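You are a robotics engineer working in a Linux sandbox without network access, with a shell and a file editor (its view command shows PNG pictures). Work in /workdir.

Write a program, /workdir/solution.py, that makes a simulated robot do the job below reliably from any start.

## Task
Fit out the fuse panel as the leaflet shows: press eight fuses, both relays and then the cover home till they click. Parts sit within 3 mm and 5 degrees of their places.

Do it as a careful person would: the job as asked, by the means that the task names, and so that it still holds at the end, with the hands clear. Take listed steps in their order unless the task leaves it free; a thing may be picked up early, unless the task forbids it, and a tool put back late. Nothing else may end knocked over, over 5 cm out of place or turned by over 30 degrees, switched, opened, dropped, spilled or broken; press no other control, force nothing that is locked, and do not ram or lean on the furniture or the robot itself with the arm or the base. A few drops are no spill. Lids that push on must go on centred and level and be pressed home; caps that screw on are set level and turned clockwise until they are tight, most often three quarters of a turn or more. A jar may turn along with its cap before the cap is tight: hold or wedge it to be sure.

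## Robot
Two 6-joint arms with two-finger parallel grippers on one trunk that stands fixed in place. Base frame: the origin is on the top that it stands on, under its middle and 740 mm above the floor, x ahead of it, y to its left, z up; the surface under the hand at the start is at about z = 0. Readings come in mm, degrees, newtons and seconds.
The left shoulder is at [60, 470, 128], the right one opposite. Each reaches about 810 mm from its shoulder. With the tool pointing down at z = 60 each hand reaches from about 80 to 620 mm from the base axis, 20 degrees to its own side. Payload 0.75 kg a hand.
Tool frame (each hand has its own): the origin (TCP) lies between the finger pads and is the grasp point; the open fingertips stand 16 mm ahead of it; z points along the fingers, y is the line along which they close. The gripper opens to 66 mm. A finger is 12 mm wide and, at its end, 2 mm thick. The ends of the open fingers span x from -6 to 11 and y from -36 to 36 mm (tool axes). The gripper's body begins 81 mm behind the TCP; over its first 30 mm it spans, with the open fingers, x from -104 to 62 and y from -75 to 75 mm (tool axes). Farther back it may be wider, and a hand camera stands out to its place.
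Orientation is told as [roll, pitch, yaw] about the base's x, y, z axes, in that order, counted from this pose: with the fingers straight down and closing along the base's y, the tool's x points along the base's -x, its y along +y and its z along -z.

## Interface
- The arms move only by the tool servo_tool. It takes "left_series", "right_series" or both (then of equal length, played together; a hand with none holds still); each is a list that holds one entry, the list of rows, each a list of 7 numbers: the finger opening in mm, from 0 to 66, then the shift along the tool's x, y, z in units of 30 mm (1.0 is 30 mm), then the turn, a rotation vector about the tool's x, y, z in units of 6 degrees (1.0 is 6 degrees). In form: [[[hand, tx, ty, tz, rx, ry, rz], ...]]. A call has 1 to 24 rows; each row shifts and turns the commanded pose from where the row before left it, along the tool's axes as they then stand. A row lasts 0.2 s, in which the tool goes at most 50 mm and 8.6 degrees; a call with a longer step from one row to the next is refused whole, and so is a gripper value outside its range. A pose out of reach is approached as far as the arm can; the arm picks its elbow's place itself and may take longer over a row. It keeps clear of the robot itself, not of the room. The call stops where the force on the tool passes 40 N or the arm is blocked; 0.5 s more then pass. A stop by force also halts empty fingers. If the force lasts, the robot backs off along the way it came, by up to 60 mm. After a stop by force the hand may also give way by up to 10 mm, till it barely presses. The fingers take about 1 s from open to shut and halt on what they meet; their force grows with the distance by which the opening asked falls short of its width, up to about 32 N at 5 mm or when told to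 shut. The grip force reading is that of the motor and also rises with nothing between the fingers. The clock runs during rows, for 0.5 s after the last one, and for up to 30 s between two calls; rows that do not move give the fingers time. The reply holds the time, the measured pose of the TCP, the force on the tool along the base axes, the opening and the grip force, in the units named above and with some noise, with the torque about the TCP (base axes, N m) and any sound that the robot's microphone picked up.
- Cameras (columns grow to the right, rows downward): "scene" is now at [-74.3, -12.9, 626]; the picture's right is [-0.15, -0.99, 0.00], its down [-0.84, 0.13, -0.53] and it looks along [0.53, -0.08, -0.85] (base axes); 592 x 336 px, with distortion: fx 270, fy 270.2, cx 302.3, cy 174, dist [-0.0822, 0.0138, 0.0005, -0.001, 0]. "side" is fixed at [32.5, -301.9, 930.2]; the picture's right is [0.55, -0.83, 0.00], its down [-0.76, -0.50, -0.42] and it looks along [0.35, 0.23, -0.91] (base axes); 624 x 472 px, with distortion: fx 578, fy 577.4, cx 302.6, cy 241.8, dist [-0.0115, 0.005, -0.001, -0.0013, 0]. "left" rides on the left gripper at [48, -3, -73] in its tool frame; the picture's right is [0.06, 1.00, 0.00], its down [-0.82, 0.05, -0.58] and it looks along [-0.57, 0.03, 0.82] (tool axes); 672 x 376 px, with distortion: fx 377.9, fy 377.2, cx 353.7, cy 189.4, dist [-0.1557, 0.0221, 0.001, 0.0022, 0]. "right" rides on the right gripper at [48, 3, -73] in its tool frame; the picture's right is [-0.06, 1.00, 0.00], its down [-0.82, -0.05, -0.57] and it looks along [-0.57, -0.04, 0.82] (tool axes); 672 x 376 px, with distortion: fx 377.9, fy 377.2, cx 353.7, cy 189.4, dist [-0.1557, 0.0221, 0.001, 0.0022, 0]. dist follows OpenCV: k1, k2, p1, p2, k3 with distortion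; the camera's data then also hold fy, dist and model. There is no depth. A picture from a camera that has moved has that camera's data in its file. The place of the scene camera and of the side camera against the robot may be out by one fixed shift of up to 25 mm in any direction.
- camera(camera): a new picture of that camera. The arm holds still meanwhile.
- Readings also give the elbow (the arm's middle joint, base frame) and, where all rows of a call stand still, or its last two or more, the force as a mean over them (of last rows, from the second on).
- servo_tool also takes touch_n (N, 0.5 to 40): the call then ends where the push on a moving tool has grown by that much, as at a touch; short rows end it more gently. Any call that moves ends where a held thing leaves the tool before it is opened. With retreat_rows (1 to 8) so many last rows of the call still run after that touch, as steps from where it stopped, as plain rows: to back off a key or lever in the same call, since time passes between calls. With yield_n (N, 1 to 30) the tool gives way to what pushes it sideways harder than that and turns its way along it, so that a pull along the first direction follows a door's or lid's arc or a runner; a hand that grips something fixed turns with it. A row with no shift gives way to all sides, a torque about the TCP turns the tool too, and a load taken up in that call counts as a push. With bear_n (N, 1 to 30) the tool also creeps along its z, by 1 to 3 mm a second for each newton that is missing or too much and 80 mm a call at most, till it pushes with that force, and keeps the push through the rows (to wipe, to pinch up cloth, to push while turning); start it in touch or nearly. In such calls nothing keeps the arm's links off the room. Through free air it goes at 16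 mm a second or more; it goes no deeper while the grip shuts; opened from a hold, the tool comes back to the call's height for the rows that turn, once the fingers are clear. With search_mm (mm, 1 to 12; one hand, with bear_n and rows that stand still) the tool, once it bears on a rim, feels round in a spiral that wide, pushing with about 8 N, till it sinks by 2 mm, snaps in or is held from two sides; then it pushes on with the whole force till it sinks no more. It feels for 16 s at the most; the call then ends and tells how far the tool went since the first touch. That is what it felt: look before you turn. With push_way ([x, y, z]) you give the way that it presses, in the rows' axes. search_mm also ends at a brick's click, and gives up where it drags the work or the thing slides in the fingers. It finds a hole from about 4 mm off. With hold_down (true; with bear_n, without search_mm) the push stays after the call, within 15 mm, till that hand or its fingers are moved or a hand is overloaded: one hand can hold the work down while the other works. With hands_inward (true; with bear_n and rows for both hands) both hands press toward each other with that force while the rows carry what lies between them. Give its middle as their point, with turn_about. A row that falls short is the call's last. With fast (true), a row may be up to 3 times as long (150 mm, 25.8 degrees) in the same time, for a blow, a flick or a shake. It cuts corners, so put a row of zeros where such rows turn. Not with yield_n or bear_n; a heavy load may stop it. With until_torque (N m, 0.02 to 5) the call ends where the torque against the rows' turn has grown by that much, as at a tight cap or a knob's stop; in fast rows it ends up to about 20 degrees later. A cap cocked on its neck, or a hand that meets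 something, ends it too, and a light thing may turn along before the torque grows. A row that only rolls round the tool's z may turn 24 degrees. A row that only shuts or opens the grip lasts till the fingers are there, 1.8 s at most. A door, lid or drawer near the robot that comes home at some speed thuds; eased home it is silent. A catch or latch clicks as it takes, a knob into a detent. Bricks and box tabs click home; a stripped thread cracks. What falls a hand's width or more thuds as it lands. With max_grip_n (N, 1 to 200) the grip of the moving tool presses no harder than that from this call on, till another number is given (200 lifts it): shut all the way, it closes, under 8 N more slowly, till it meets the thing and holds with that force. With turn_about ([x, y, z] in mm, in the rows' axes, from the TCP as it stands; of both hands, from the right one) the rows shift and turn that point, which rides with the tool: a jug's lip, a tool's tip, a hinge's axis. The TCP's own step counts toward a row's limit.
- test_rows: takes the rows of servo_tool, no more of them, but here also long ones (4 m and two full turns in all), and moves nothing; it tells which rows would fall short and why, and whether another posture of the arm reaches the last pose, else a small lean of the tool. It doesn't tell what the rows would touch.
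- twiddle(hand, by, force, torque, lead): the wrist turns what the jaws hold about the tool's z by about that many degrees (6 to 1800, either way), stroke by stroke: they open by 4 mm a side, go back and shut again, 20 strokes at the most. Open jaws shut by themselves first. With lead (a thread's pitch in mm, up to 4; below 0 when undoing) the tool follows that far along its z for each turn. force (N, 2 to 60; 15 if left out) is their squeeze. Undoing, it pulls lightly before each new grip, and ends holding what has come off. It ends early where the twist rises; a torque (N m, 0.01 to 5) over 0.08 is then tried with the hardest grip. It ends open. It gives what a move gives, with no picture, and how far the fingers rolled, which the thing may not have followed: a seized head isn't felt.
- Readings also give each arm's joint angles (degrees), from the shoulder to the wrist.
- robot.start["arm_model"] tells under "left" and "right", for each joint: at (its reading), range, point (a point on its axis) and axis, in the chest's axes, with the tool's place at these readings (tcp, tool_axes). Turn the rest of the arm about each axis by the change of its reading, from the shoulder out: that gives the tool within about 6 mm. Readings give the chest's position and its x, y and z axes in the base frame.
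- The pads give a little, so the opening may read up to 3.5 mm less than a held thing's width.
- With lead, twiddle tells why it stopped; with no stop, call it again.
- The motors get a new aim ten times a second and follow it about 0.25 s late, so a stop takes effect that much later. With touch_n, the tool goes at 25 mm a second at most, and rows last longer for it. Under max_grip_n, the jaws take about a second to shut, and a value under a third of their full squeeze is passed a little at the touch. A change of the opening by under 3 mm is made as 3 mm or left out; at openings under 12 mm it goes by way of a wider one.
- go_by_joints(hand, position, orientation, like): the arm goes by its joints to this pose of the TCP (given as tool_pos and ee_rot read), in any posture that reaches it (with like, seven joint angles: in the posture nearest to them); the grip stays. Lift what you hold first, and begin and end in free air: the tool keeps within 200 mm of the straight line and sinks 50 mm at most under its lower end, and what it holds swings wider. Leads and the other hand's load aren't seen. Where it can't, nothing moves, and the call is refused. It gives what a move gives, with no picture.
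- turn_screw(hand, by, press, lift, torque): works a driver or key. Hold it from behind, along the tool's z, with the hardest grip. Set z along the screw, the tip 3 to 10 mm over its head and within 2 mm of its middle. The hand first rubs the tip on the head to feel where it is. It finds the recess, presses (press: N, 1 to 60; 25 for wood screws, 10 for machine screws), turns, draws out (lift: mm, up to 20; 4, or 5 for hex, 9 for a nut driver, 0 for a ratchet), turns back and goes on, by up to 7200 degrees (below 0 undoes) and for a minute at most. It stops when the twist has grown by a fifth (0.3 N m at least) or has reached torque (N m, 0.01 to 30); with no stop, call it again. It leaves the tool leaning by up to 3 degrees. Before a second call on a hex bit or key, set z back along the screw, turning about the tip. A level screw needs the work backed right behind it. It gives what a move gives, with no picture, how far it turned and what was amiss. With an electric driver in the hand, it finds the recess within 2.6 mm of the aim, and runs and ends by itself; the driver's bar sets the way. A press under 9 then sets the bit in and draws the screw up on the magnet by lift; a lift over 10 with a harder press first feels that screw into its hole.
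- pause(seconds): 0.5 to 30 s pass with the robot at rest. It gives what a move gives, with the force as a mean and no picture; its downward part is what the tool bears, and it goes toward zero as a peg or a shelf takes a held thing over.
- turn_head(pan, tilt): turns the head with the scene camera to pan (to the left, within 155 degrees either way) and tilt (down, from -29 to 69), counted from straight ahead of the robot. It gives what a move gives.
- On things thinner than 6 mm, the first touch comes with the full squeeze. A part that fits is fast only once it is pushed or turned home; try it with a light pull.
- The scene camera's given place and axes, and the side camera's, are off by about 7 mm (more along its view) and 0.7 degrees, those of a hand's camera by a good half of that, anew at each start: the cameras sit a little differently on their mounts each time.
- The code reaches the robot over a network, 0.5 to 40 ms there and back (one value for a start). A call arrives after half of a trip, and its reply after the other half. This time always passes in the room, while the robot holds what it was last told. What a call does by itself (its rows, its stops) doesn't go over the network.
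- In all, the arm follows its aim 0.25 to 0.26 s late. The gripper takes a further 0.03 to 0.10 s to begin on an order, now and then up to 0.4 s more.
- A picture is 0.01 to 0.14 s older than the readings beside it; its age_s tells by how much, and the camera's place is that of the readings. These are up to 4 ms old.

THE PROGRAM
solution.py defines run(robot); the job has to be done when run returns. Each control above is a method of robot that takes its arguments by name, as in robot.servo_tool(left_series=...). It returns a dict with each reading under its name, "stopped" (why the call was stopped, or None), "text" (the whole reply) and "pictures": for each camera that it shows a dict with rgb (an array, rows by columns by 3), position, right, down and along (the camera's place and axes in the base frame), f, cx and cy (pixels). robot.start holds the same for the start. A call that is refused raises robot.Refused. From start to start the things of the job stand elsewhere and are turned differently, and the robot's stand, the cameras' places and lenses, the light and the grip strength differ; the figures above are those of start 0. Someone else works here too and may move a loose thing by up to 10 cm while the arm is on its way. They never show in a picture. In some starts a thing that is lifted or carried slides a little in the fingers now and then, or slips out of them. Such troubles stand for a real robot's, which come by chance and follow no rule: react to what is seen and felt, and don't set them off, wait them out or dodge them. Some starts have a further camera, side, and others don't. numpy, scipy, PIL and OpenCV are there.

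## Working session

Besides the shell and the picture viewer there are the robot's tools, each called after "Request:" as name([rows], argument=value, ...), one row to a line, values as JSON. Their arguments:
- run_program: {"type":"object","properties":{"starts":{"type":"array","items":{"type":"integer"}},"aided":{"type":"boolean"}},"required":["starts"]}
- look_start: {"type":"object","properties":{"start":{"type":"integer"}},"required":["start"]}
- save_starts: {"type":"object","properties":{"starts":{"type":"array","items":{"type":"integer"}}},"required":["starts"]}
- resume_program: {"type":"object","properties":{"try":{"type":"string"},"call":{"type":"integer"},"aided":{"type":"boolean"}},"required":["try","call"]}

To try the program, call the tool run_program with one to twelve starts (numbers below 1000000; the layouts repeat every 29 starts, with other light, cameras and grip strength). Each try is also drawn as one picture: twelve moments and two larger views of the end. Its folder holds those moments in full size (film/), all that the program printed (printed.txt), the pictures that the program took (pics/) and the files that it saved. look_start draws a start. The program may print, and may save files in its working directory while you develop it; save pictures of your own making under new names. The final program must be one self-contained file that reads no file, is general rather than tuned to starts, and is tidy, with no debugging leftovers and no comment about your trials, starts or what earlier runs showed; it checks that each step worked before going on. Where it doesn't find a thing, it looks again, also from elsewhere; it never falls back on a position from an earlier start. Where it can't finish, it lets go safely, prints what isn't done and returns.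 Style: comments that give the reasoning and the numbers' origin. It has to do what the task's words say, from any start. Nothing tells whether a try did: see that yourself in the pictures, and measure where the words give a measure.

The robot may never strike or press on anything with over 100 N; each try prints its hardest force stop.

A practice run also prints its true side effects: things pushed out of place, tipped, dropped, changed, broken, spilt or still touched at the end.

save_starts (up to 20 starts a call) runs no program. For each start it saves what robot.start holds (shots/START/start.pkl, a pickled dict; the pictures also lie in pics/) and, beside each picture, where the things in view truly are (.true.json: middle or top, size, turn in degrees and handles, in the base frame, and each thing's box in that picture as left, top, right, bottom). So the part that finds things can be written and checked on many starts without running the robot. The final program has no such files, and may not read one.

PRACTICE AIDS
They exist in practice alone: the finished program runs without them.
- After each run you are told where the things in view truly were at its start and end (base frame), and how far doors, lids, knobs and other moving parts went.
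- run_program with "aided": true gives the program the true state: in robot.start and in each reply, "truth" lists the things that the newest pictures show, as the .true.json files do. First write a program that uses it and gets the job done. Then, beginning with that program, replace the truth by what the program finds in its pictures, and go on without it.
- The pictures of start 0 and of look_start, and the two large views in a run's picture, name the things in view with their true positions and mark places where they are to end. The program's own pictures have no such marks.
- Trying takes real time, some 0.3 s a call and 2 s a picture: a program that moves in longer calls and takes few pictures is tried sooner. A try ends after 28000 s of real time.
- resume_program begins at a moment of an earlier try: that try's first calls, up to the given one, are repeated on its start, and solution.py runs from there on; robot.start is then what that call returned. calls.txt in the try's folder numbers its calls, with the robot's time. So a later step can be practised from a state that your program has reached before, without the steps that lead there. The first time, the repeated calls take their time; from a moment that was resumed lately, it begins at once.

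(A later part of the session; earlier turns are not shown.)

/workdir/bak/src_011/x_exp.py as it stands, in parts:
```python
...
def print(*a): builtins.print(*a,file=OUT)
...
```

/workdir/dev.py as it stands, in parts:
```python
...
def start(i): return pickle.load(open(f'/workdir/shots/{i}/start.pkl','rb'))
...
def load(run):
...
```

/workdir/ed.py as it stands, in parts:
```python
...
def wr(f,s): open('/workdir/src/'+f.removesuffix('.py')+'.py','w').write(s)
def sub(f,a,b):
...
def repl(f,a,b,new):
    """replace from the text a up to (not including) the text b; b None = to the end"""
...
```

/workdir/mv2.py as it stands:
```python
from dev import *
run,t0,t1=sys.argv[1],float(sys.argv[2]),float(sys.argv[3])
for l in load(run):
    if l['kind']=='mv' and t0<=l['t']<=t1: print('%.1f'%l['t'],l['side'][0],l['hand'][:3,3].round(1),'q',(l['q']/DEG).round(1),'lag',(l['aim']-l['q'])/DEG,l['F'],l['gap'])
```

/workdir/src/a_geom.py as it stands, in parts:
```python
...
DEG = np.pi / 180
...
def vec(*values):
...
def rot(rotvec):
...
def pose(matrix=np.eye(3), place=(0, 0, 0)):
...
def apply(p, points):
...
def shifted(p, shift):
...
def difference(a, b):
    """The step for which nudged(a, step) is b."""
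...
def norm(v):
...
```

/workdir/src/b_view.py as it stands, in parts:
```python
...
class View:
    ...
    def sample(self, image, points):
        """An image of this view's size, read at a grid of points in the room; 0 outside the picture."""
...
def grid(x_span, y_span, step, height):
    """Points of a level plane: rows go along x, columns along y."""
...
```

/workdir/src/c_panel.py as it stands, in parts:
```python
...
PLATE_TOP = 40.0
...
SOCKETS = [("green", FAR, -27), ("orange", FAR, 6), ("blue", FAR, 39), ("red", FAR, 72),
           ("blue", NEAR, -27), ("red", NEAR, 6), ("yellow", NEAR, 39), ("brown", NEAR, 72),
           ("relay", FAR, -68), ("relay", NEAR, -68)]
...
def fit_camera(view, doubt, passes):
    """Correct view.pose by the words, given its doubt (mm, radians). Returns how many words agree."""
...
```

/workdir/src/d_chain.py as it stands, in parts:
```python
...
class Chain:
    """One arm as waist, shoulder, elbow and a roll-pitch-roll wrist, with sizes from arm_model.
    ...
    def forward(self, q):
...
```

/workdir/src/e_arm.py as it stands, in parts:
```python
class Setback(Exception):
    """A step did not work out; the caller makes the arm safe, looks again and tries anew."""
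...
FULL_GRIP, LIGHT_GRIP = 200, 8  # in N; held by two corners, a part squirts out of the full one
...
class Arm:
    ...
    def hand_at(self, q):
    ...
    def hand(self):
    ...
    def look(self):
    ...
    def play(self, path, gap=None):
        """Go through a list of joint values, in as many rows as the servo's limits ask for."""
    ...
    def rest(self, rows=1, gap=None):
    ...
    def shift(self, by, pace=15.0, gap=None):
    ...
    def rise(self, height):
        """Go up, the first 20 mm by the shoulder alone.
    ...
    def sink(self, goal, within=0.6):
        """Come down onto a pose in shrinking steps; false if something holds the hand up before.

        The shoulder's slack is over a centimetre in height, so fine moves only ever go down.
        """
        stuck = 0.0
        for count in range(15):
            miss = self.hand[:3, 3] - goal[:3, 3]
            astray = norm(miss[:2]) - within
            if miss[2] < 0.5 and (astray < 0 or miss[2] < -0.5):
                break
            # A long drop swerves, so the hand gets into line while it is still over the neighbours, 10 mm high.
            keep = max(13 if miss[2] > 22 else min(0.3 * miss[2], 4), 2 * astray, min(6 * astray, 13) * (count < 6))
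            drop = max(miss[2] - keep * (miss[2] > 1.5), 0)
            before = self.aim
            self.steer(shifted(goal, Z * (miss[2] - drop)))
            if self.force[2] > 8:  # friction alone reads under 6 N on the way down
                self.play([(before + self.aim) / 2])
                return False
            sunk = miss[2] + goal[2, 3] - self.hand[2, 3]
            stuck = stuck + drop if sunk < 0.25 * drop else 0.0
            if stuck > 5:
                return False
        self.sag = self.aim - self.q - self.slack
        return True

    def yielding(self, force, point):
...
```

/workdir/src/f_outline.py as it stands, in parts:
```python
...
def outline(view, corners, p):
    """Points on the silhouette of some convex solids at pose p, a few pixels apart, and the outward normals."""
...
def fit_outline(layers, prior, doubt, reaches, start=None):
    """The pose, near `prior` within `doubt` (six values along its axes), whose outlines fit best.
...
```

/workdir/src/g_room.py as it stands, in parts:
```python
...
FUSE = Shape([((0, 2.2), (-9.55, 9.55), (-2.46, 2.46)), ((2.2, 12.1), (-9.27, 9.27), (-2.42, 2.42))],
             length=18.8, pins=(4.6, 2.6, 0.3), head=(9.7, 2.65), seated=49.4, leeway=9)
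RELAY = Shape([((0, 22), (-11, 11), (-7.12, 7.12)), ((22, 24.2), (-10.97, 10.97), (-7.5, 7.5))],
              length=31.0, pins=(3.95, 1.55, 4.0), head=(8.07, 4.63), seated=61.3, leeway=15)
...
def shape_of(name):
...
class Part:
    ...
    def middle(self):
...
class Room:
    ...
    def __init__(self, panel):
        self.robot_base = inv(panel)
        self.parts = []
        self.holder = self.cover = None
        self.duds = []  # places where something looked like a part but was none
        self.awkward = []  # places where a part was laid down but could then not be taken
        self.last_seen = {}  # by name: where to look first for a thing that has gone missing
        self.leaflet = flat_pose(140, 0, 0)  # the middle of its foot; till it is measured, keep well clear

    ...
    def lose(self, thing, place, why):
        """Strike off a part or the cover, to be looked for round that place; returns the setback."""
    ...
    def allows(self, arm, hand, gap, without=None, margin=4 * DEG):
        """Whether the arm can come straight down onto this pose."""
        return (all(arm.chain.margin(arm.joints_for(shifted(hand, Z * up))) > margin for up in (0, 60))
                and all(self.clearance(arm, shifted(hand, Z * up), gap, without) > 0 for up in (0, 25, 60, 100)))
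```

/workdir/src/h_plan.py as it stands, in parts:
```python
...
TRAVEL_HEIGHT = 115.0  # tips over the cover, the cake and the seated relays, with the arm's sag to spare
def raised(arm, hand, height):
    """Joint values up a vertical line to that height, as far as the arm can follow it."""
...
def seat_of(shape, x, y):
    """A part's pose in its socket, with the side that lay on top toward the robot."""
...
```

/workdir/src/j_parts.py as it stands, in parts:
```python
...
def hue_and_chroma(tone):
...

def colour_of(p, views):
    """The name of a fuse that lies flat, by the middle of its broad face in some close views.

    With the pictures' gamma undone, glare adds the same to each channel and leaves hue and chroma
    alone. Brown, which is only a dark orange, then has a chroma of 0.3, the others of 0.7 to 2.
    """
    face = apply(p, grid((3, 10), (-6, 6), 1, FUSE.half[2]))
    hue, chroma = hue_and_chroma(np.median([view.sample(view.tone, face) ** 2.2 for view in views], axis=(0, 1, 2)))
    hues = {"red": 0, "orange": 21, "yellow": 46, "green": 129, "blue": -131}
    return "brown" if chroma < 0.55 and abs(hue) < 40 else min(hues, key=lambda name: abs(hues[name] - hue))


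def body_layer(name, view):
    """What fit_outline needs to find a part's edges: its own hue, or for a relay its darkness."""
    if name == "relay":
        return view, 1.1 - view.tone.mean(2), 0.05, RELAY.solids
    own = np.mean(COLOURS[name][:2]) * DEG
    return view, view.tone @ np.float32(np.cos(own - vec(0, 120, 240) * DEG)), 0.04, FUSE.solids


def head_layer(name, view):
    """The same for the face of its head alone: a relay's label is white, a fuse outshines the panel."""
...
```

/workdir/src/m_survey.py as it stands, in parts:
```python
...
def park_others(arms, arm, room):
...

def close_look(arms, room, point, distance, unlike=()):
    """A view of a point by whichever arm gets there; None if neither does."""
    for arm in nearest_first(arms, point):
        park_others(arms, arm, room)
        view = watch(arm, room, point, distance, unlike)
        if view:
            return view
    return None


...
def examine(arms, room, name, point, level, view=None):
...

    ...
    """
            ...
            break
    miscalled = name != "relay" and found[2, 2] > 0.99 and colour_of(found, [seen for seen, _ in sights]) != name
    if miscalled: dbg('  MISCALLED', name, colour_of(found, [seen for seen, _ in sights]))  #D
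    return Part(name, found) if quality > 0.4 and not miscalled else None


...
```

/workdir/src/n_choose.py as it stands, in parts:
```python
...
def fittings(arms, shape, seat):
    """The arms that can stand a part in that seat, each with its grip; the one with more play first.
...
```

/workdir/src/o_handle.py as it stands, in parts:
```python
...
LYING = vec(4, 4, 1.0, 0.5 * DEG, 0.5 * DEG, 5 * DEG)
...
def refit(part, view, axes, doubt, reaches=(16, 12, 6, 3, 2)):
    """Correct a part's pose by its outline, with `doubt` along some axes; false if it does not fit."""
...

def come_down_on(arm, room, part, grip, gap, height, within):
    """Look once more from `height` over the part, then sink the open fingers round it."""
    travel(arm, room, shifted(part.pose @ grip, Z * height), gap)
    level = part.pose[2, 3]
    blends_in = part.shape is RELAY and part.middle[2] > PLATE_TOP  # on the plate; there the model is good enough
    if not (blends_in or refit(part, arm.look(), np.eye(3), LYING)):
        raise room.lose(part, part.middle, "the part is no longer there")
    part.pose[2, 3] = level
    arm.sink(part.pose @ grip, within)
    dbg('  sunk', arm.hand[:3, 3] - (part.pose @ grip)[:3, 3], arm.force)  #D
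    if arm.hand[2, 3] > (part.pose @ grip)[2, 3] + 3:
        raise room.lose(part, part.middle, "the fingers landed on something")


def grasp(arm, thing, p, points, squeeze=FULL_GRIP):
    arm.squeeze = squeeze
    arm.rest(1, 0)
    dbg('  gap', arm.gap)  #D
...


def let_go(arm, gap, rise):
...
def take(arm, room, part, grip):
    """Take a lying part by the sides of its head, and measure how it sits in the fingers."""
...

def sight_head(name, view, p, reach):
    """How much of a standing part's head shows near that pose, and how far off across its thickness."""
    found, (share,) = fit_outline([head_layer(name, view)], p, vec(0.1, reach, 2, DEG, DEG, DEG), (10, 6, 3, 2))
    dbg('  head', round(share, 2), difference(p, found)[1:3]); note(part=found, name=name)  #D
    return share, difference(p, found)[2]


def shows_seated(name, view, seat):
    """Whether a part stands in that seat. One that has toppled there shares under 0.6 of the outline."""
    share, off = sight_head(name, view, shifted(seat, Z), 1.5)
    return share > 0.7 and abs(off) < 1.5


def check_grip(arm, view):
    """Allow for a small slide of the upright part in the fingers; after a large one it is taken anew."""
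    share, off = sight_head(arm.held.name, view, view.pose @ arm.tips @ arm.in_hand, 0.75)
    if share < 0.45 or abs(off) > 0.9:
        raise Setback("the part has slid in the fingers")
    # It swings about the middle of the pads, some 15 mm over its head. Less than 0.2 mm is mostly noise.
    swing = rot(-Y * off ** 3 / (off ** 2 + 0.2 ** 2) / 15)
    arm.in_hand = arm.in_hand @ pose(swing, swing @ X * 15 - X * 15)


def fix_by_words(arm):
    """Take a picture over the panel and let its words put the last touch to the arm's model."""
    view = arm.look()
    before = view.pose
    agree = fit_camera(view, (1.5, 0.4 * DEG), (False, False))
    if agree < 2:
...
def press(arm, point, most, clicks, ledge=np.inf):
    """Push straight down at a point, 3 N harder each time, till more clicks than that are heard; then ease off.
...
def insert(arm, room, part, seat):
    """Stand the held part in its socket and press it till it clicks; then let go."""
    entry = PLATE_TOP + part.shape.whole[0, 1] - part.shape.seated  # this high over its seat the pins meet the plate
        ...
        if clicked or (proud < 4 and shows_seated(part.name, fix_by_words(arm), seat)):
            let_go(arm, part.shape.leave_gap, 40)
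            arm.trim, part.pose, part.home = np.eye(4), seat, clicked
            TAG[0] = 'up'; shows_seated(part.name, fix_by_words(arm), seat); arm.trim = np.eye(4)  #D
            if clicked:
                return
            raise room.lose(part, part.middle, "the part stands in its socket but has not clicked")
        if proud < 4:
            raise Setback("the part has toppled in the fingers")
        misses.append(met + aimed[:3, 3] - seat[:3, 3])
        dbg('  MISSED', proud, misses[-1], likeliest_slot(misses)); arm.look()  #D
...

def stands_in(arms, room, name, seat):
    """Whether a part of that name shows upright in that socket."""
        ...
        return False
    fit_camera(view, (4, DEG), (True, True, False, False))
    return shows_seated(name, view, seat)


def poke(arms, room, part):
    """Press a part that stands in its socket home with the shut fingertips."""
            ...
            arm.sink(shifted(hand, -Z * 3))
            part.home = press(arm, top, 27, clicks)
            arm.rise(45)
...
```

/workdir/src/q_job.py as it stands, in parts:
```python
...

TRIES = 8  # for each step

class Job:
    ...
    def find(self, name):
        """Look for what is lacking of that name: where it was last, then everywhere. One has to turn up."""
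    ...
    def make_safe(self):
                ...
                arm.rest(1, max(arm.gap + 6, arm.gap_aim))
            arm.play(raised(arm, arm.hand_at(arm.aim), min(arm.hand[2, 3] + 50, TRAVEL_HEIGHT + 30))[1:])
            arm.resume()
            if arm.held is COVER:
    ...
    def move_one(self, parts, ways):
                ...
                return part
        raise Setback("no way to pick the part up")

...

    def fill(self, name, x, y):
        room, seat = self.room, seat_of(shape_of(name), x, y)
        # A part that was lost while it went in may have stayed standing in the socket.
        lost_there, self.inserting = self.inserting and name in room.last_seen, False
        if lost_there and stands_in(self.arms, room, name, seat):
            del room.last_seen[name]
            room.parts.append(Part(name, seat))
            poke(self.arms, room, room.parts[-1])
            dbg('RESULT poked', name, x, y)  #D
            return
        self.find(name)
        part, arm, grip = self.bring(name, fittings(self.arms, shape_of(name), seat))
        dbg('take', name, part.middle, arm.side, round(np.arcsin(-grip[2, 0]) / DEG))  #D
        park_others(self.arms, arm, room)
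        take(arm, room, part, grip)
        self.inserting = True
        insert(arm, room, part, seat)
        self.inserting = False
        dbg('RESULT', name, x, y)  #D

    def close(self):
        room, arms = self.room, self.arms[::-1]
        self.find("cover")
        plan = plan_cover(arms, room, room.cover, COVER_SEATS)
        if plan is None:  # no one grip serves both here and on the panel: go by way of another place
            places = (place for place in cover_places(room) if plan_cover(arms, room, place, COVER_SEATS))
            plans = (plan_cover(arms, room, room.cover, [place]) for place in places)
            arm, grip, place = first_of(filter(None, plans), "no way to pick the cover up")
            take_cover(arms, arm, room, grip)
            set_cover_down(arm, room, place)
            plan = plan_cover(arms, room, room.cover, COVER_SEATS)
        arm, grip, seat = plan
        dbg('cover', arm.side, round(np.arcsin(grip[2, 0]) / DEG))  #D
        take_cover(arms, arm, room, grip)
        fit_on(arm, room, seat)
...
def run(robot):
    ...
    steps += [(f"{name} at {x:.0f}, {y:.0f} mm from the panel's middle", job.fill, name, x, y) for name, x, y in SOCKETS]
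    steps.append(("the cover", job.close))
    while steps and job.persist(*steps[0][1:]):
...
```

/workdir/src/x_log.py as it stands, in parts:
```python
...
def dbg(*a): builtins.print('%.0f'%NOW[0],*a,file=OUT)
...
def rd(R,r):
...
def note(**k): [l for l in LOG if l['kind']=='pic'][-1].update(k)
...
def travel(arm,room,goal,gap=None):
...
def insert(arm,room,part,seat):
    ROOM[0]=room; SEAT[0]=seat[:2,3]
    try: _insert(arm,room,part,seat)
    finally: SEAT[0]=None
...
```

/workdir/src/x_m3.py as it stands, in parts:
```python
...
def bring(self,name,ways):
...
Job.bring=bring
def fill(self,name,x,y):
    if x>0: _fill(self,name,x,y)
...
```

```bash
cd /workdir && python3 mv2.py 030_start105 305 313; python3 mv2.py 030_start105 404 413;  python3 mv2.py 030_start105 550 563
```

```text
305.6 r [ -72.7 -405.3  247.5] q [  0.2 -23.1 106.5  -0.2  98.1   0.1] lag [-0.22 -0.74 -0.95  0.2   0.2  -0.09] [ 1.3 -1.1 -3.2] 65.9
311.4 l [ 86.9 102.   25.8] q [-43.   52.1  44.1 -14.9  84.  -88.3] lag [ 0.25 -2.5  -0.22  0.19  0.09  0.51] [ 15.2 -14.1  -1.5] 37.0
312.4 l [ 96.6 102.2  31.5] q [-42.9  52.7  41.5 -13.1  84.6 -82.8] lag [ 0.1  -0.39 -1.02  0.19  0.51  0.01] [-10.8  10.2  -0.7] 37.0
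408.0 l [ 92.  101.4 153.5] q [-44.1  46.9  28.9 -10.8  96.3 -59.7] lag [  0.95   2.59  14.42  -3.84 -11.65 -28.69] [10.  -9.4  1.1] 34.0
410.5 l [ 86.5 101.3  33.4] q [-43.1  51.9  43.1 -14.7  85.1 -88.6] lag [-0.02 -2.41  0.29 -0.03 -0.51  0.21] [ 13.2 -13.1  -1. ] 34.0
411.6 l [93.  98.1 33.1] q [-42.9  51.9  43.1 -14.7  83.3 -85.1] lag [ 0.07 -0.35 -0.67 -0.06 -0.15  0.11] [-4.2  4.8  3.2] 34.0
412.3 r [ -71.1 -403.6  250.7] q [  0.3 -23.2 106.    0.2  98.1   0.6] lag [-0.27 -0.69 -0.39 -0.21  0.18 -0.6 ] [ 1.1  0.3 -0.6] 65.9
413.0 r [ -71.1 -403.6  250.6] q [  0.3 -23.1 105.9   0.2  98.2   0.6] lag [ 0.   -0.06  0.03 -0.   -0.07  0.  ] [ 0.1 -0.4  2.9] 65.9
555.3 l [ 89.8 100.7  60.8] q [-48.5  54.4  31.4   0.4  94.2 -92.4] lag [-0.19 -1.99  4.84 -0.14 -4.52 -0.27] [ 8.4 -8.   1.5] 34.0
556.0 l [ 87.  100.4  32.8] q [-48.8  54.8  36.1   0.5  90.  -92.8] lag [ 0.07 -2.35  0.16 -0.2  -0.39  0.12] [ 13.9 -15.8   0.5] 34.0
557.1 l [ 92.8 100.6  24.8] q [-48.3  54.2  38.7   0.4  86.6 -87.6] lag [ 0.11 -2.48  0.08 -0.09 -0.35  0.35] [ 13.9 -15.1  -1.2] 34.0
558.1 l [91.1 99.6 14.6] q [-48.5  54.1  41.    0.4  84.2 -86.2] lag [-0.16 -2.33 -0.27  0.01 -0.09  0.06] [ 13.5 -14.3  -1.5] 34.0
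558.8 l [91.3 99.4 12.9] q [-48.5  54.1  41.3   0.3  83.8 -86.2] lag [-0.07 -1.19 -0.34  0.02 -0.07  0.08] [-4.4  6.8 -1.9] 34.0
559.5 l [91.6 98.8 13.9] q [-48.5  54.   41.3   0.4  83.7 -86.3] lag [ 0.04 -1.05 -0.08 -0.07 -0.26  0.16] [-3.1  2.2  0.6] 34.0
560.2 l [91.6 98.7 12.9] q [-48.5  54.1  41.3   0.4  83.6 -86.3] lag [ 0.13 -2.31  0.68 -0.07 -0.76  0.21] [  8.7 -10.5   0. ] 34.0
560.9 l [91.5 98.6 12.9] q [-48.5  53.8  41.8   0.3  83.2 -86.2] lag [ 0.16 -2.28  0.94  0.05 -0.86  0.22] [ 12.6 -13.3   2.2] 34.0
561.6 l [91.4 98.8 13.1] q [-48.5  53.2  43.    0.3  82.2 -86.2] lag [ 0.19 -1.69  0.17  0.11 -0.14  0.28] [ 12.7 -14.4   2. ] 33.6
562.3 l [92.1 99.4 13. ] q [-48.5  53.3  42.8   0.5  82.4 -86.2] lag [ 0.19 -0.25 -0.96  0.01  0.38  0.37] [-8.3  8.6  1.5] 34.0
```

```bash
cd /workdir && cat > t_sl.py <<'E'
from dev import *
R=[]
for d in sorted(glob.glob('runs/028*')+glob.glob('runs/030*')):
    L=[l for l in load(d[5:]) if l['kind']=='mv']
    for side in ('left','right'):
        M=[l for l in L if l['side']==side]
        ch=Chain(start(0)['arm_model'][side],start(0)['chest position'])
        for a,b in zip(M,M[1:]):
            dq=(b['q']-a['q'])/DEG; lag=(b['aim']-b['q'])/DEG
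            if b['tag'] in('take','pick','put','ins') and np.abs(dq).max()<6 and np.abs(lag[3:]).max()<1 and b['F'][2]<6:
                lever=norm((ch.forward(b['q'])[:3,3]-ch.shoulder)[:2])
                R.append((lever,*dq[:3],*lag[:3],side=='left',int(d.split('start')[1])))
R=np.array(R); pickle.dump(R,open('/tmp/sl.pkl','wb'))
for j in (0,1,2):
  print('joint',j)
  for lo in range(200,750,50):
    a=R[(R[:,0]>=lo)&(R[:,0]<lo+50)]
    up,dn=a[a[:,1+j]<-0.15][:,4+j],a[a[:,1+j]>0.15][:,4+j]
    if len(up)>2 and len(dn)>2: print(lo,len(up),len(dn),np.percentile(up,(10,50,90)),np.percentile(dn,(10,50,90)),'slack %.2f'%(np.median(dn)-np.median(up)))
for s in np.unique(R[:,8]):
    a=R[(R[:,8]==s)&(R[:,0]>400)&(R[:,0]<550)&(R[:,7]==0)]; up,dn=a[a[:,2]<-0.15][:,5],a[a[:,2]>0.15][:,5]
    if len(up)>2: print(s,len(up),len(dn),np.median(up).round(2),np.median(dn).round(2))
E
python3 t_sl.py
```

```text
joint 0
200 3 4 [-0.33 -0.24 -0.11] [-0.1   0.06  0.19] slack 0.30
300 25 19 [-0.5  -0.26  0.09] [-0.26  0.    0.4 ] slack 0.27
350 38 37 [-0.53 -0.25  0.28] [-0.08  0.15  0.5 ] slack 0.40
400 88 110 [-0.39 -0.14  0.1 ] [-0.11  0.14  0.4 ] slack 0.28
450 122 88 [-0.48 -0.22  0.08] [-0.13  0.09  0.33] slack 0.30
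500 95 72 [-0.38 -0.11  0.07] [-0.06  0.18  0.42] slack 0.29
550 50 41 [-0.38 -0.15  0.07] [-0.07  0.11  0.32] slack 0.26
600 17 11 [-0.38 -0.09  0.04] [-0.19  0.14  0.25] slack 0.22
joint 1
300 3 88 [-1.68 -1.56 -1.53] [-0.5  -0.19  0.12] slack 1.37
350 8 204 [-1.97 -1.81 -1.29] [-0.49 -0.19  0.13] slack 1.62
400 20 458 [-1.67 -1.22 -0.42] [-0.43 -0.18  0.15] slack 1.04
450 36 506 [-2.12 -1.65 -1.08] [-0.58 -0.22  0.03] slack 1.43
500 51 382 [-2.06 -1.79 -1.36] [-0.58 -0.28 -0.03] slack 1.51
550 49 117 [-2.43 -2.   -0.95] [-0.73 -0.4  -0.02] slack 1.59
600 15 47 [-2.53 -2.15 -1.43] [-1.36 -0.49  0.1 ] slack 1.66
joint 2
300 8 72 [-1.32 -0.56 -0.34] [-0.34  0.14  0.39] slack 0.70
350 32 126 [-1.15 -0.64 -0.14] [-0.28  0.03  0.44] slack 0.67
400 75 331 [-1.49 -0.88 -0.48] [-0.51 -0.03  0.41] slack 0.86
450 152 392 [-1.48 -0.98 -0.45] [-0.52 -0.1   0.37] slack 0.88
500 178 309 [-1.5  -0.94 -0.47] [-0.56 -0.08  0.36] slack 0.85
550 85 149 [-1.59 -0.83 -0.1 ] [-1.05 -0.03  0.65] slack 0.80
600 38 62 [-1.71 -0.62  0.41] [-0.6   0.    0.76] slack 0.62
28.0 10 120 -1.33 -0.1
66.0 9 89 -1.59 -0.17
87.0 8 84 -1.61 -0.26
90.0 6 85 -1.94 -0.5
93.0 8 62 -1.8 -0.31
105.0 14 132 -1.88 -0.28
106.0 9 126 -1.98 -0.3
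108.0 9 103 -1.71 -0.14
112.0 8 111 -1.39 -0.25
114.0 8 98 -1.14 -0.08
115.0 6 126 -1.66 -0.07
```

```bash
cd /workdir && cp -r src bak/src_031 && cat t_col4.py | head -40; cat ed.py; python3 - <<'E'
from ed import *
f='src/e_arm.py'
sub(f,'''        """Come down onto a pose in shrinking steps; false if something holds the hand up before.

        The shoulder's slack is over a centimetre in height, so fine moves only ever go down.
        """
        stuck = 0.0
''','''        """Come down onto a pose in shrinking steps, or onto what holds the hand up before.

        The shoulder's slack is over a centimetre in height, so fine moves only ever go down.
        """
''')
sub(f,'''                self.play([(before + self.aim) / 2])
                return False
            sunk = miss[2] + goal[2, 3] - self.hand[2, 3]
            stuck = stuck + drop if sunk < 0.25 * drop else 0.0
            if stuck > 5:
                return False
        self.sag = self.aim - self.q - self.slack
        return True
''','''                self.play([(before + self.aim) / 2])
                return
        self.sag = self.aim - self.q - self.slack
''')
E
grep -n "sink(" src/*.py | grep -v "^\S*\s*arm.sink\|def "
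```

```text
from dev import *
import os
rows=[]
for d in sorted(glob.glob('runs/02[358]_*')):
    run=d.split('/')[-1]; log=[Rec(l) for l in pickle.load(open(d+'/log.pkl','rb'))]
    for l in log:
        if l['kind']=='pic' and l['tag'] in('ins','up') and l.get('name','relay')!='relay':
            v=l['v']; v.pose=l.get('fitted',v.pose); p=l['part']
            g=grid((-8,8),(-1.5,1.5),0.5,0)[...,[2,0,1]]
            m=np.median(v.sample(v.tone,apply(p,g))**2.2,axis=(0,1)); rows.append((run,l['t'],l['tag'],l['name'],*hue_and_chroma(m),m.max()))
pickle.dump(rows,open('/tmp/col4.pkl','wb'))
for tag in ('ins','up'):
  for n in KINDS[:-1]:
    a=np.array([r[4:] for r in rows if r[2]==tag and r[3]==n]); print(tag,n,len(a),'hue',np.percentile(a[:,0],(0,2,10,50,90,98,100)).round(0),'chroma',np.percentile(a[:,1],(0,2,10,50,90,98,100)))
def rd(f): return open('/workdir/src/'+f.removesuffix('.py')+'.py').read()
def wr(f,s): open('/workdir/src/'+f.removesuffix('.py')+'.py','w').write(s)
def sub(f,a,b):
    s=rd(f); assert a in s,(f,a); wr(f,s.replace(a,b))
def repl(f,a,b,new):
    """replace from the text a up to (not including) the text b; b None = to the end"""
    s=rd(f); i=s.index(a); j=len(s) if b is None else s.index(b,i+1); wr(f,s[:i]+new+s[j:])Traceback (most recent call last):
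  File "<stdin>", line 3, in <module>
  File "/workdir/ed.py", line 4, in sub
    s=rd(f); assert a in s,(f,a); wr(f,s.replace(a,b))
  File "/workdir/ed.py", line 1, in rd
    def rd(f): return open('/workdir/src/'+f.removesuffix('.py')+'.py').read()
                      ~~~~^^^^^^^^^^^^^^^^^^^^^^^^^^^^^^^^^^^^^^^^^^^^^
FileNotFoundError: [Errno 2] No such file or directory: '/workdir/src/src/e_arm.py'
```

```bash
cd /workdir && python3 - <<'E'
from ed import *
f='e_arm'
sub(f,'''        """Come down onto a pose in shrinking steps; false if something holds the hand up before.

        The shoulder's slack is over a centimetre in height, so fine moves only ever go down.
        """
        stuck = 0.0
''','''        """Come down onto a pose in shrinking steps, or onto what holds the hand up before.

        The shoulder's slack is over a centimetre in height, so fine moves only ever go down.
        """
''')
sub(f,'''                self.play([(before + self.aim) / 2])
                return False
            sunk = miss[2] + goal[2, 3] - self.hand[2, 3]
            stuck = stuck + drop if sunk < 0.25 * drop else 0.0
            if stuck > 5:
                return False
        self.sag = self.aim - self.q - self.slack
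        return True
''','''                self.play([(before + self.aim) / 2])
                return
        self.sag = self.aim - self.q - self.slack
''')
E
python3 t_col4.py; cat t_col3.py | head -30; ls /tmp/*.pkl
```

```text
ins green 48 hue [127. 129. 130. 140. 148. 155. 156.] chroma [0.1  0.12 0.51 0.59 0.71 0.78 0.8 ]
ins orange 34 hue [14. 16. 17. 19. 19. 20. 20.] chroma [0.95 0.98 1.06 1.17 1.28 1.34 1.4 ]
ins blue 81 hue [-136. -134. -133. -131. -130. -129. -129.] chroma [0.32 0.84 1.06 1.29 1.52 1.73 1.92]
ins red 72 hue [-13. -11.  -6.  -3.  -1.  -0.  -0.] chroma [0.43 0.66 0.79 0.92 1.12 1.43 1.75]
ins yellow 48 hue [-136.   27.   41.   45.   48.   50.   50.] chroma [0.05 0.1  0.85 1.19 1.43 1.55 1.85]
ins brown 36 hue [-32. -29. -24.   3.  10.  12.  12.] chroma [0.09 0.09 0.1  0.15 0.2  0.24 0.25]
up green 35 hue [131. 131. 132. 134. 139. 142. 144.] chroma [0.7  0.7  0.73 0.81 0.94 0.96 0.96]
up orange 34 hue [18. 18. 19. 20. 21. 21. 21.] chroma [1.46 1.49 1.53 1.73 1.97 2.05 2.06]
up blue 68 hue [-134. -133. -133. -131. -130. -130. -130.] chroma [1.3  1.36 1.44 1.66 1.97 2.1  2.23]
up red 68 hue [-5. -4. -2. -1. -0.  0.  0.] chroma [1.05 1.09 1.18 1.33 1.55 1.69 1.79]
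up yellow 34 hue [42. 42. 43. 44. 47. 51. 53.] chroma [0.96 1.08 1.38 1.82 2.19 2.84 2.98]
up brown 34 hue [-5. -3.  5. 10. 12. 12. 13.] chroma [0.15 0.16 0.19 0.28 0.34 0.36 0.36]
from dev import *
rows=pickle.load(open('/tmp/col.pkl','rb'))
for r in rows:
    m=np.median(r['px']**2.2,axis=0); h,c=hue_and_chroma(m)
    if not r['blob'] or (r['name']=='brown' and (c>0.45 or h<9)): print(r['run'],r['t'],r['name'],r['blob'],r['p'],r['up'],'hue %.0f chroma %.2f'%(h,c),m)
/tmp/D.pkl
/tmp/close.pkl
/tmp/col.pkl
/tmp/col4.pkl
/tmp/ins.pkl
/tmp/sl.pkl
/tmp/w.pkl
```

```bash
cd /workdir && python3 - <<'E'
from ed import *
# colour
repl('j_parts','def colour_of','def body_layer','''def colour_of(face, views):
    """The name of a fuse, by a grid of points on one of its faces in some close views.

    With the pictures' gamma undone, glare adds the same to each channel and leaves hue and chroma
    alone. Brown, which is only a dark orange, then has a chroma of 0.3, the others of 0.7 to 2.
    """
    hue, chroma = hue_and_chroma(np.median([view.sample(view.tone, face) ** 2.2 for view in views], axis=(0, 1, 2)))
    hues = {"red": -1, "orange": 20, "yellow": 46, "green": 129, "blue": -131}
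    return "brown" if chroma < 0.55 and abs(hue) < 90 else min(hues, key=lambda name: abs(hues[name] - hue))


''')
sub('m_survey','''    miscalled = name != "relay" and found[2, 2] > 0.99 and colour_of(found, [seen for seen, _ in sights]) != name
    if miscalled: dbg('  MISCALLED', name, colour_of(found, [seen for seen, _ in sights]))  #D
''','''    face = apply(found, grid((3, 10), (-6, 6), 1, FUSE.half[2]))
    miscalled = name != "relay" and found[2, 2] > 0.99 and colour_of(face, [seen for seen, _ in sights]) != name
    if miscalled: dbg('  MISCALLED', name, colour_of(face, [seen for seen, _ in sights]))  #D
''')
# grips that led nowhere
sub('g_room','''        self.last_seen = {}''','''        self.tried = []  # hand poses since the last part went home: a grip that led nowhere is not repeated
        self.last_seen = {}''')
sub('g_room','''        """Whether the arm can come straight down onto this pose."""
        return (all(arm.chain.margin''','''        """Whether the arm can come straight down onto this pose, and no hand has just been there in vain."""
        alike = (norm((hand - other)[:3, 3]) < 6 and np.abs((hand * other)[:3, 1:3].sum(0)).min() > np.cos(20 * DEG)
                 for other in self.tried)
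        return (not any(alike) and all(arm.chain.margin''')
f='o_handle'
repl(f,'def come_down_on','def grasp','''def come_down_on(arm, room, part, grip, gap, height, within):
    """Look once more from `height` over the part, then sink the open fingers round it."""
    room.tried.append(part.pose @ grip)
    travel(arm, room, shifted(part.pose @ grip, Z * height), gap)
    level, view = part.pose[2, 3], arm.look()
    blends_in = part.shape is RELAY and part.middle[2] > PLATE_TOP  # on the plate; there the model is good enough
    if not (blends_in or refit(part, view, np.eye(3), LYING)):
        raise room.lose(part, part.middle, "the part is no longer there")
    # Only a view from the side tells the height. The shadow under the part makes it seem a little lower.
    part.pose[2, 3] = level + 0.8 * (part.pose[2, 3] + 0.6 - level) * (view.pose[2, 2] > -0.5)
    arm.sink(part.pose @ grip, within)
    dbg('  sunk', arm.hand[:3, 3] - (part.pose @ grip)[:3, 3], arm.force)  #D
    if arm.hand[2, 3] > (part.pose @ grip)[2, 3] + 3:
        raise room.lose(part, part.middle, "the fingers landed on something")


''')
repl(f,'def sight_head','def fix_by_words','''def sight_head(name, view, p, reach):
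    """How much of a standing part's head shows near that pose, and the shift to it along the pose's axes."""
    found, (share,) = fit_outline([head_layer(name, view)], p, vec(0.1, reach, 2, DEG, DEG, DEG), (10, 6, 3, 2))
    dbg('  head', round(share, 2), difference(p, found)[1:3]); note(part=found, name=name)  #D
    return share, difference(p, found)[:3]


def shows_seated(name, view, seat):
    """Whether a part stands in that seat. One that has toppled there shares under 0.6 of the outline."""
    share, off = sight_head(name, view, shifted(seat, Z), 1.5)
    return share > 0.7 and abs(off[2]) < 1.5


def check_grip(arm, view):
    """Allow for a small slide of the upright part in the fingers; after a large one it is taken anew."""
    name, held = arm.held.name, view.pose @ arm.tips @ arm.in_hand
    share, off = sight_head(name, view, held, 0.75)
    if share < 0.45 or abs(off[2]) > 0.9:
        raise Setback("the part has slid in the fingers")
    face = apply(held, grid((-8, 8), (-1.5, 1.5), 0.5, 0)[..., (2, 0, 1)] + off)
    if name != "relay" and colour_of(face, [view]) not in (name, "brown"):  # in the hand's shade red may pass for brown
        raise Setback("the fuse in the fingers has another colour")
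    # It swings about the middle of the pads, some 15 mm over its head. Less than 0.2 mm is mostly noise.
    swing = rot(-Y * off[2] ** 3 / (off[2] ** 2 + 0.2 ** 2) / 15)
    arm.in_hand = arm.in_hand @ pose(swing, swing @ X * 15 - X * 15)


''')
sub(f,'''            let_go(arm, part.shape.leave_gap, 40)
            arm.trim, part.pose, part.home = np.eye(4), seat, clicked
            TAG[0] = 'up'; shows_seated(part.name, fix_by_words(arm), seat); arm.trim = np.eye(4)  #D
            if clicked:
                return
            raise room.lose(part, part.middle, "the part stands in its socket but has not clicked")
''','''            let_go(arm, part.shape.leave_gap, 40)
            part.pose, part.home = seat, clicked
            if not clicked:
                raise room.lose(part, part.middle, "the part stands in its socket but has not clicked")
            TAG[0] = 'up'  #D
            view = fix_by_words(arm)
            arm.trim = np.eye(4)
            return view
''')
sub(f,'''    """Stand the held part in its socket and press it till it clicks; then let go."""''','''    """Stand the held part in its socket, press it till it clicks and let go. Returns a view of it there."""''')
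repl(f,'def stands_in','def poke','''def look_at_plate(arms, room, point, distance):
    view = close_look(arms, room, point, distance)
    if view is None:
        raise Setback("the camera does not get over the panel")
    dbg('  plate', fit_camera(view, (4, DEG), (True, True, False, False))); note(fitted=view.pose)  #D
    fit_camera(view, (4, DEG), (True, True, False, False))
    return view


''')
sub(f,'''            part.home = press(arm, top, 27, clicks)''','''            part.home |= press(arm, top, 27, clicks)''')
wr(f,rd(f)+'''

def check_seated(arms, room, part, view):
    """See that a part which has clicked stands square in its socket. Pressing on its head rights it.

    Only a relay has the play to lean by 5 degrees, and its head is then 2.4 mm off.
    """
    for again in range(4):
        view = look_at_plate(arms, room, part.pose[:3, 3], 175) if again else view
        share, off = sight_head(part.name, view, shifted(part.pose, Z), 1.5)
        if share > 0.6 and norm(off) < 1.7:
            return
        if again and share < 0.45:
            raise room.lose(part, part.middle, "the part is no longer in its socket")
        if again:
            dbg('LEANS', part.name, off)  #D
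            poke(arms, room, part)
    print(f"The {part.name} at {part.pose[0, 3]:.0f}, {part.pose[1, 3]:.0f} mm may lean in its socket")
''')
sub(f,'''    dbg('  plate', fit_camera(view, (4, DEG), (True, True, False, False))); note(fitted=view.pose)  #D
    fit_camera(view, (4, DEG), (True, True, False, False))
''','''    fit_camera(view, (4, DEG), (True, True, False, False))
    note(fitted=view.pose)  #D
''')
f='q_job'
sub(f,'TRIES = 8 ','TRIES = 12 ')
sub(f,'''        raise Setback("no way to pick the part up")''','''        room.tried.clear()  # nothing new is left, so what has failed once gets another chance
        raise Setback("no way to pick the part up")''')
repl(f,'    def fill','    def close','''    def fill(self, name, x, y):
        arms, room, seat = self.arms, self.room, seat_of(shape_of(name), x, y)
        if any(part.home and norm((part.pose - seat)[:3, 3]) < 1 for part in room.parts):
            return
        # A part that was lost while it went in may have stayed standing in the socket.
        lost_there, self.inserting = self.inserting and name in room.last_seen, False
        if lost_there and shows_seated(name, look_at_plate(arms, room, seat[:3, 3], 175), seat):
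            del room.last_seen[name]
            room.parts.append(Part(name, seat))
            poke(arms, room, room.parts[-1])
            dbg('RESULT poked', name, x, y)  #D
        else:
            self.find(name)
            part, arm, grip = self.bring(name, fittings(arms, shape_of(name), seat))
            dbg('take', name, part.middle, arm.side, round(np.arcsin(-grip[2, 0]) / DEG))  #D
            park_others(arms, arm, room)
            take(arm, room, part, grip)
            self.inserting = True
            check_seated(arms, room, part, insert(arm, room, part, seat))
            self.inserting = False
            dbg('RESULT', name, x, y)  #D
        room.tried.clear()

    def review(self):
        """Before the cover goes on, look at all ten again: fitting one may have upset another."""
        for socket in SOCKETS:  # there is only something to do if the last look found a socket empty
            self.fill(*socket)
        TAG[0] = 'review'  #D
        view = look_at_plate(self.arms, self.room, Z * PLATE_TOP, 200)
        dbg('review')  #D
        for part in [part for part in self.room.parts if part.home]:
            check_seated(self.arms, self.room, part, view)

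''')
sub(f,'''    steps.append(("the cover", job.close))''','''    steps += [("checking the sockets", job.review), ("the cover", job.close)]''')
E
sed -i 's/try: _insert(arm,room,part,seat)/try: return _insert(arm,room,part,seat)/' src/x_log.py; cat src/x_rel.py build.sh; ./build.sh x_log.py; python3 lint.py 1
```

```text
SOCKETS[:]=[SOCKETS[k] for k in (0,1,4,8,9)]
Job.close=lambda job:None
#!/bin/bash
# build.sh [x_*.py ...] : debug build;  build.sh final : tidy build
cd /workdir
if [ "$1" = final ]; then cat src/[a-v]_*.py | sed '/#D$/d' > solution.py
else cat src/[a-v]_*.py $(for f in "$@"; do echo src/$f; done) > solution.py; fi
python3 -m py_compile solution.py; python3 lint.py
ATTR? arm __dict__ 2201
ATTR? room __dict__ 2203
ATTR? arm __dict__ 2201
ATTR? room __dict__ 2203
unused []
```

```bash
cd /workdir && python3 - <<'E'
from ed import *
sub('q_job','''            arm.play(raised(arm, arm.hand_at(arm.aim), min(arm.hand[2, 3] + 50, TRAVEL_HEIGHT + 30))[1:])
''','''            if arm.hand[2, 3] < TRAVEL_HEIGHT:
                arm.rise(20)
            arm.play(raised(arm, arm.hand_at(arm.aim), min(arm.hand[2, 3] + 40, TRAVEL_HEIGHT + 30))[1:])
''')
wr('x_rel','''
_fill=Job.fill
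def fl(job,*s):
    if s in [SOCKETS[k] for k in (0,4,8,9)]: _fill(job,*s)
Job.fill=fl
Job.close=lambda job:None
_let_go=let_go
def let_go(arm,gap,rise):
    if SEAT[0] is None: return _let_go(arm,gap,rise)
    arm.held, arm.load, arm.squeeze = None, np.zeros((0, 3)), FULL_GRIP
    arm.rest(1,arm.gap+6); arm.shift(Y*7*(-1 if SEAT[0][0]>0 else 1),pace=4); arm.shift(Z*rise)
_poke=poke
def poke(arms,room,part):
    SEAT[0]=part.pose[:2,3]
    try: _poke(arms,room,part)
    finally: SEAT[0]=None
''')
E
./build.sh x_log.py x_rel.py
```

```text
ATTR? arm __dict__ 2203
ATTR? room __dict__ 2205
```

Request:
run_program(starts=[106,105,64], aided=true)

```text
start 106: the program ran to its end; ended at 676 s after 499 calls; force stops 0; side effects: none; picture: runs/032_start106/film.png
truly, at the start (base frame, mm): red blade fuse middle [150.0, -316.0, 3.0], turned 161.0 degrees; blue blade fuse middle [417.0, -374.0, 3.0], turned 94.0 degrees; orange blade fuse middle [346.0, -372.0, 3.0], turned 71.0 degrees; green blade fuse middle [148.0, -43.0, 3.0], turned -102.0 degrees; brown blade fuse middle [131.0, -199.0, 3.0], turned 50.0 degrees; yellow blade fuse middle [94.0, -118.0, 3.0], turned 73.0 degrees; red blade fuse middle [222.0, 58.0, 3.0], turned 70.0 degrees; blue blade fuse middle [192.0, -9.0, 3.0], turned -75.0 degrees; relay middle [165.0, -91.0, 8.0], turned -109.0 degrees; relay middle [354.0, -193.0, 12.0], turned 17.0 degrees; clear panel cover middle [369.0, 129.0, 28.0], turned -13.0 degrees; food mill bowl middle [377.0, 565.0, 66.0], turned -90.0 degrees; bearing sleeve middle [410.0, 360.0, 32.0], turned -90.0 degrees; white blade fuse middle [263.0, -281.0, 18.0], turned -90.0 degrees; purple blade fuse middle [335.0, -239.0, 18.0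], turned -90.0 degrees; fuse holder middle [355.0, -260.0, 9.0], turned -90.0 degrees
truly, at the end (base frame, mm): red blade fuse middle [150.0, -316.0, 3.0], turned 161.0 degrees; blue blade fuse middle [417.0, -374.0, 3.0], turned 94.0 degrees; orange blade fuse middle [346.0, -372.0, 3.0], turned 71.0 degrees; green blade fuse middle [385.0, -87.0, 40.0], turned 90.0 degrees; brown blade fuse middle [131.0, -199.0, 3.0], turned 50.0 degrees; yellow blade fuse middle [94.0, -118.0, 3.0], turned 73.0 degrees; red blade fuse middle [222.0, 58.0, 3.0], turned 70.0 degrees; blue blade fuse middle [338.0, -87.0, 41.0], turned 90.0 degrees; relay middle [385.0, -128.0, 46.0], turned 90.0 degrees; relay middle [338.0, -127.0, 47.0], turned 90.0 degrees; clear panel cover middle [369.0, 129.0, 28.0], turned -13.0 degrees; food mill bowl middle [377.0, 565.0, 66.0], turned -90.0 degrees; small pumpkin roll middle [265.0, -520.0, 37.0], turned -90.0 degrees; sugared slate board middle [265.0, -520.0, 4.0], turned -90.0 degrees; mill paddle middle [325.0, 325.0, 62.0], turned -90.0 degrees; bearing sleeve middle [410.0, 360.0, 32.0], turned -90.0 degrees
VERDICT [('orange', 30.0, 6, None), ('blue', 30.0, 39, None), ('red', 30.0, 72, None), ('red', -17.0, 6, None), ('yellow', -17.0, 39, None), ('brown', -17.0, 72, None), ('clear', 0, 0, None)] [1.41 2.  ]

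start 105: the program ran to its end; ended at 729 s after 529 calls; force stops 0; side effects: none; picture: runs/032_start105/film.png
truly, at the start (base frame, mm): red blade fuse middle [333.0, -194.0, 3.0], turned 151.0 degrees; blue blade fuse middle [242.0, -54.0, 3.0], turned 40.0 degrees; orange blade fuse middle [246.0, 11.0, 3.0], turned -62.0 degrees; green blade fuse middle [468.0, -60.0, 3.0], turned -71.0 degrees; brown blade fuse middle [487.0, -137.0, 3.0], turned -24.0 degrees; yellow blade fuse middle [441.0, -138.0, 3.0], turned 46.0 degrees; red blade fuse middle [251.0, -344.0, 3.0], turned 36.0 degrees; blue blade fuse middle [244.0, -176.0, 3.0], turned -29.0 degrees; relay middle [473.0, -14.0, 8.0], turned 164.0 degrees; relay middle [446.0, 44.0, 13.0], turned -47.0 degrees; clear panel cover middle [346.0, 157.0, 28.0], turned 9.0 degrees; purple blade fuse middle [335.0, -239.0, 18.0], turned -90.0 degrees; fuse holder middle [355.0, -260.0, 9.0], turned -90.0 degrees; white blade fuse middle [263.0, -281.0, 18.0], turned -90.0 degrees; brass crank nut middle [410.0, 290.0, 16.0], turned -90.0 degrees; mill paddle middle [325.0, 325.0, 62.0], turned -90.0 degrees
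truly, at the end (base frame, mm): red blade fuse middle [333.0, -194.0, 3.0], turned 151.0 degrees; blue blade fuse middle [338.0, -87.0, 41.0], turned 90.0 degrees; orange blade fuse middle [246.0, 11.0, 3.0], turned -62.0 degrees; green blade fuse middle [385.0, -87.0, 40.0], turned 90.0 degrees; brown blade fuse middle [487.0, -137.0, 3.0], turned -24.0 degrees; yellow blade fuse middle [441.0, -138.0, 3.0], turned 46.0 degrees; red blade fuse middle [251.0, -344.0, 3.0], turned 36.0 degrees; blue blade fuse middle [244.0, -176.0, 3.0], turned -29.0 degrees; relay middle [385.0, -128.0, 46.0], turned 90.0 degrees; relay middle [338.0, -127.0, 47.0], turned 90.0 degrees; clear panel cover middle [346.0, 157.0, 28.0], turned 9.0 degrees; food mill bowl middle [377.0, 565.0, 66.0], turned -90.0 degrees; small pumpkin roll middle [265.0, -520.0, 37.0], turned -90.0 degrees; sugared slate board middle [265.0, -520.0, 4.0], turned -90.0 degrees; mill paddle middle [325.0, 325.0, 62.0], turned -90.0 degrees; bearing sleeve middle [410.0, 360.0, 32.0], turned -90.0 degrees
Setback: the fingers landed on something
VERDICT [('orange', 30.0, 6, None), ('blue', 30.0, 39, None), ('red', 30.0, 72, None), ('red', -17.0, 6, None), ('yellow', -17.0, 39, None), ('brown', -17.0, 72, None), ('clear', 0, 0, None)] [1.41 3.  ]

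start 64: the program ran to its end; ended at 774 s after 545 calls; force stops 0; side effects: none; picture: runs/032_start64/film.png
truly, at the start (base frame, mm): red blade fuse middle [460.0, -105.0, 3.0], turned 139.0 degrees; blue blade fuse middle [350.0, -305.0, 3.0], turned -170.0 degrees; orange blade fuse middle [433.0, -301.0, 3.0], turned -18.0 degrees; green blade fuse middle [389.0, -322.0, 3.0], turned -24.0 degrees; brown blade fuse middle [199.0, -189.0, 3.0], turned 135.0 degrees; yellow blade fuse middle [511.0, -230.0, 3.0], turned 105.0 degrees; red blade fuse middle [231.0, 32.0, 3.0], turned 83.0 degrees; blue blade fuse middle [451.0, 14.0, 3.0], turned 2.0 degrees; relay middle [549.0, -335.0, 8.0], turned -127.0 degrees; relay middle [169.0, -66.0, 8.0], turned 101.0 degrees; clear panel cover middle [375.0, 190.0, 28.0], turned -6.0 degrees; white blade fuse middle [263.0, -231.0, 18.0], turned -90.0 degrees; purple blade fuse middle [335.0, -189.0, 18.0], turned -90.0 degrees; fuse holder middle [355.0, -210.0, 9.0], turned -90.0 degrees; leaflet middle [628.0, 15.0, 133.0], turned -92.0 degrees; small pumpkin roll middle [265.0, -470.0, 37.0], turned -90.0 degrees
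truly, at the end (base frame, mm): red blade fuse middle [460.0, -105.0, 3.0], turned 139.0 degrees; blue blade fuse middle [259.0, -299.0, 3.0], turned -171.0 degrees; orange blade fuse middle [433.0, -301.0, 3.0], turned -18.0 degrees; green blade fuse middle [385.0, -37.0, 40.0], turned 90.0 degrees; brown blade fuse middle [199.0, -189.0, 3.0], turned 135.0 degrees; yellow blade fuse middle [511.0, -230.0, 3.0], turned 105.0 degrees; red blade fuse middle [231.0, 32.0, 3.0], turned 83.0 degrees; blue blade fuse middle [338.0, -37.0, 40.0], turned -90.0 degrees; relay middle [385.0, -78.0, 46.0], turned 90.0 degrees; relay middle [338.0, -78.0, 47.0], turned 90.0 degrees; clear panel cover middle [375.0, 190.0, 28.0], turned -6.0 degrees; small pumpkin roll middle [265.0, -470.0, 37.0], turned -90.0 degrees; mill paddle middle [325.0, 375.0, 62.0], turned -90.0 degrees; food mill bowl middle [377.0, 615.0, 66.0], turned -90.0 degrees; sugared slate board middle [265.0, -470.0, 4.0], turned -90.0 degrees; bearing sleeve middle [410.0, 410.0, 32.0], turned -90.0 degrees
Setback: stopped in row 6 (right hand): the held thing left the tool; the commanded pose is now the measured one
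Setback: the fingers shut on nothing
VERDICT [('orange', 30.0, 6, None), ('blue', 30.0, 39, None), ('red', 30.0, 72, None), ('red', -17.0, 6, None), ('yellow', -17.0, 39, None), ('brown', -17.0, 72, None), ('clear', 0, 0, None)] [1. 2.]
```

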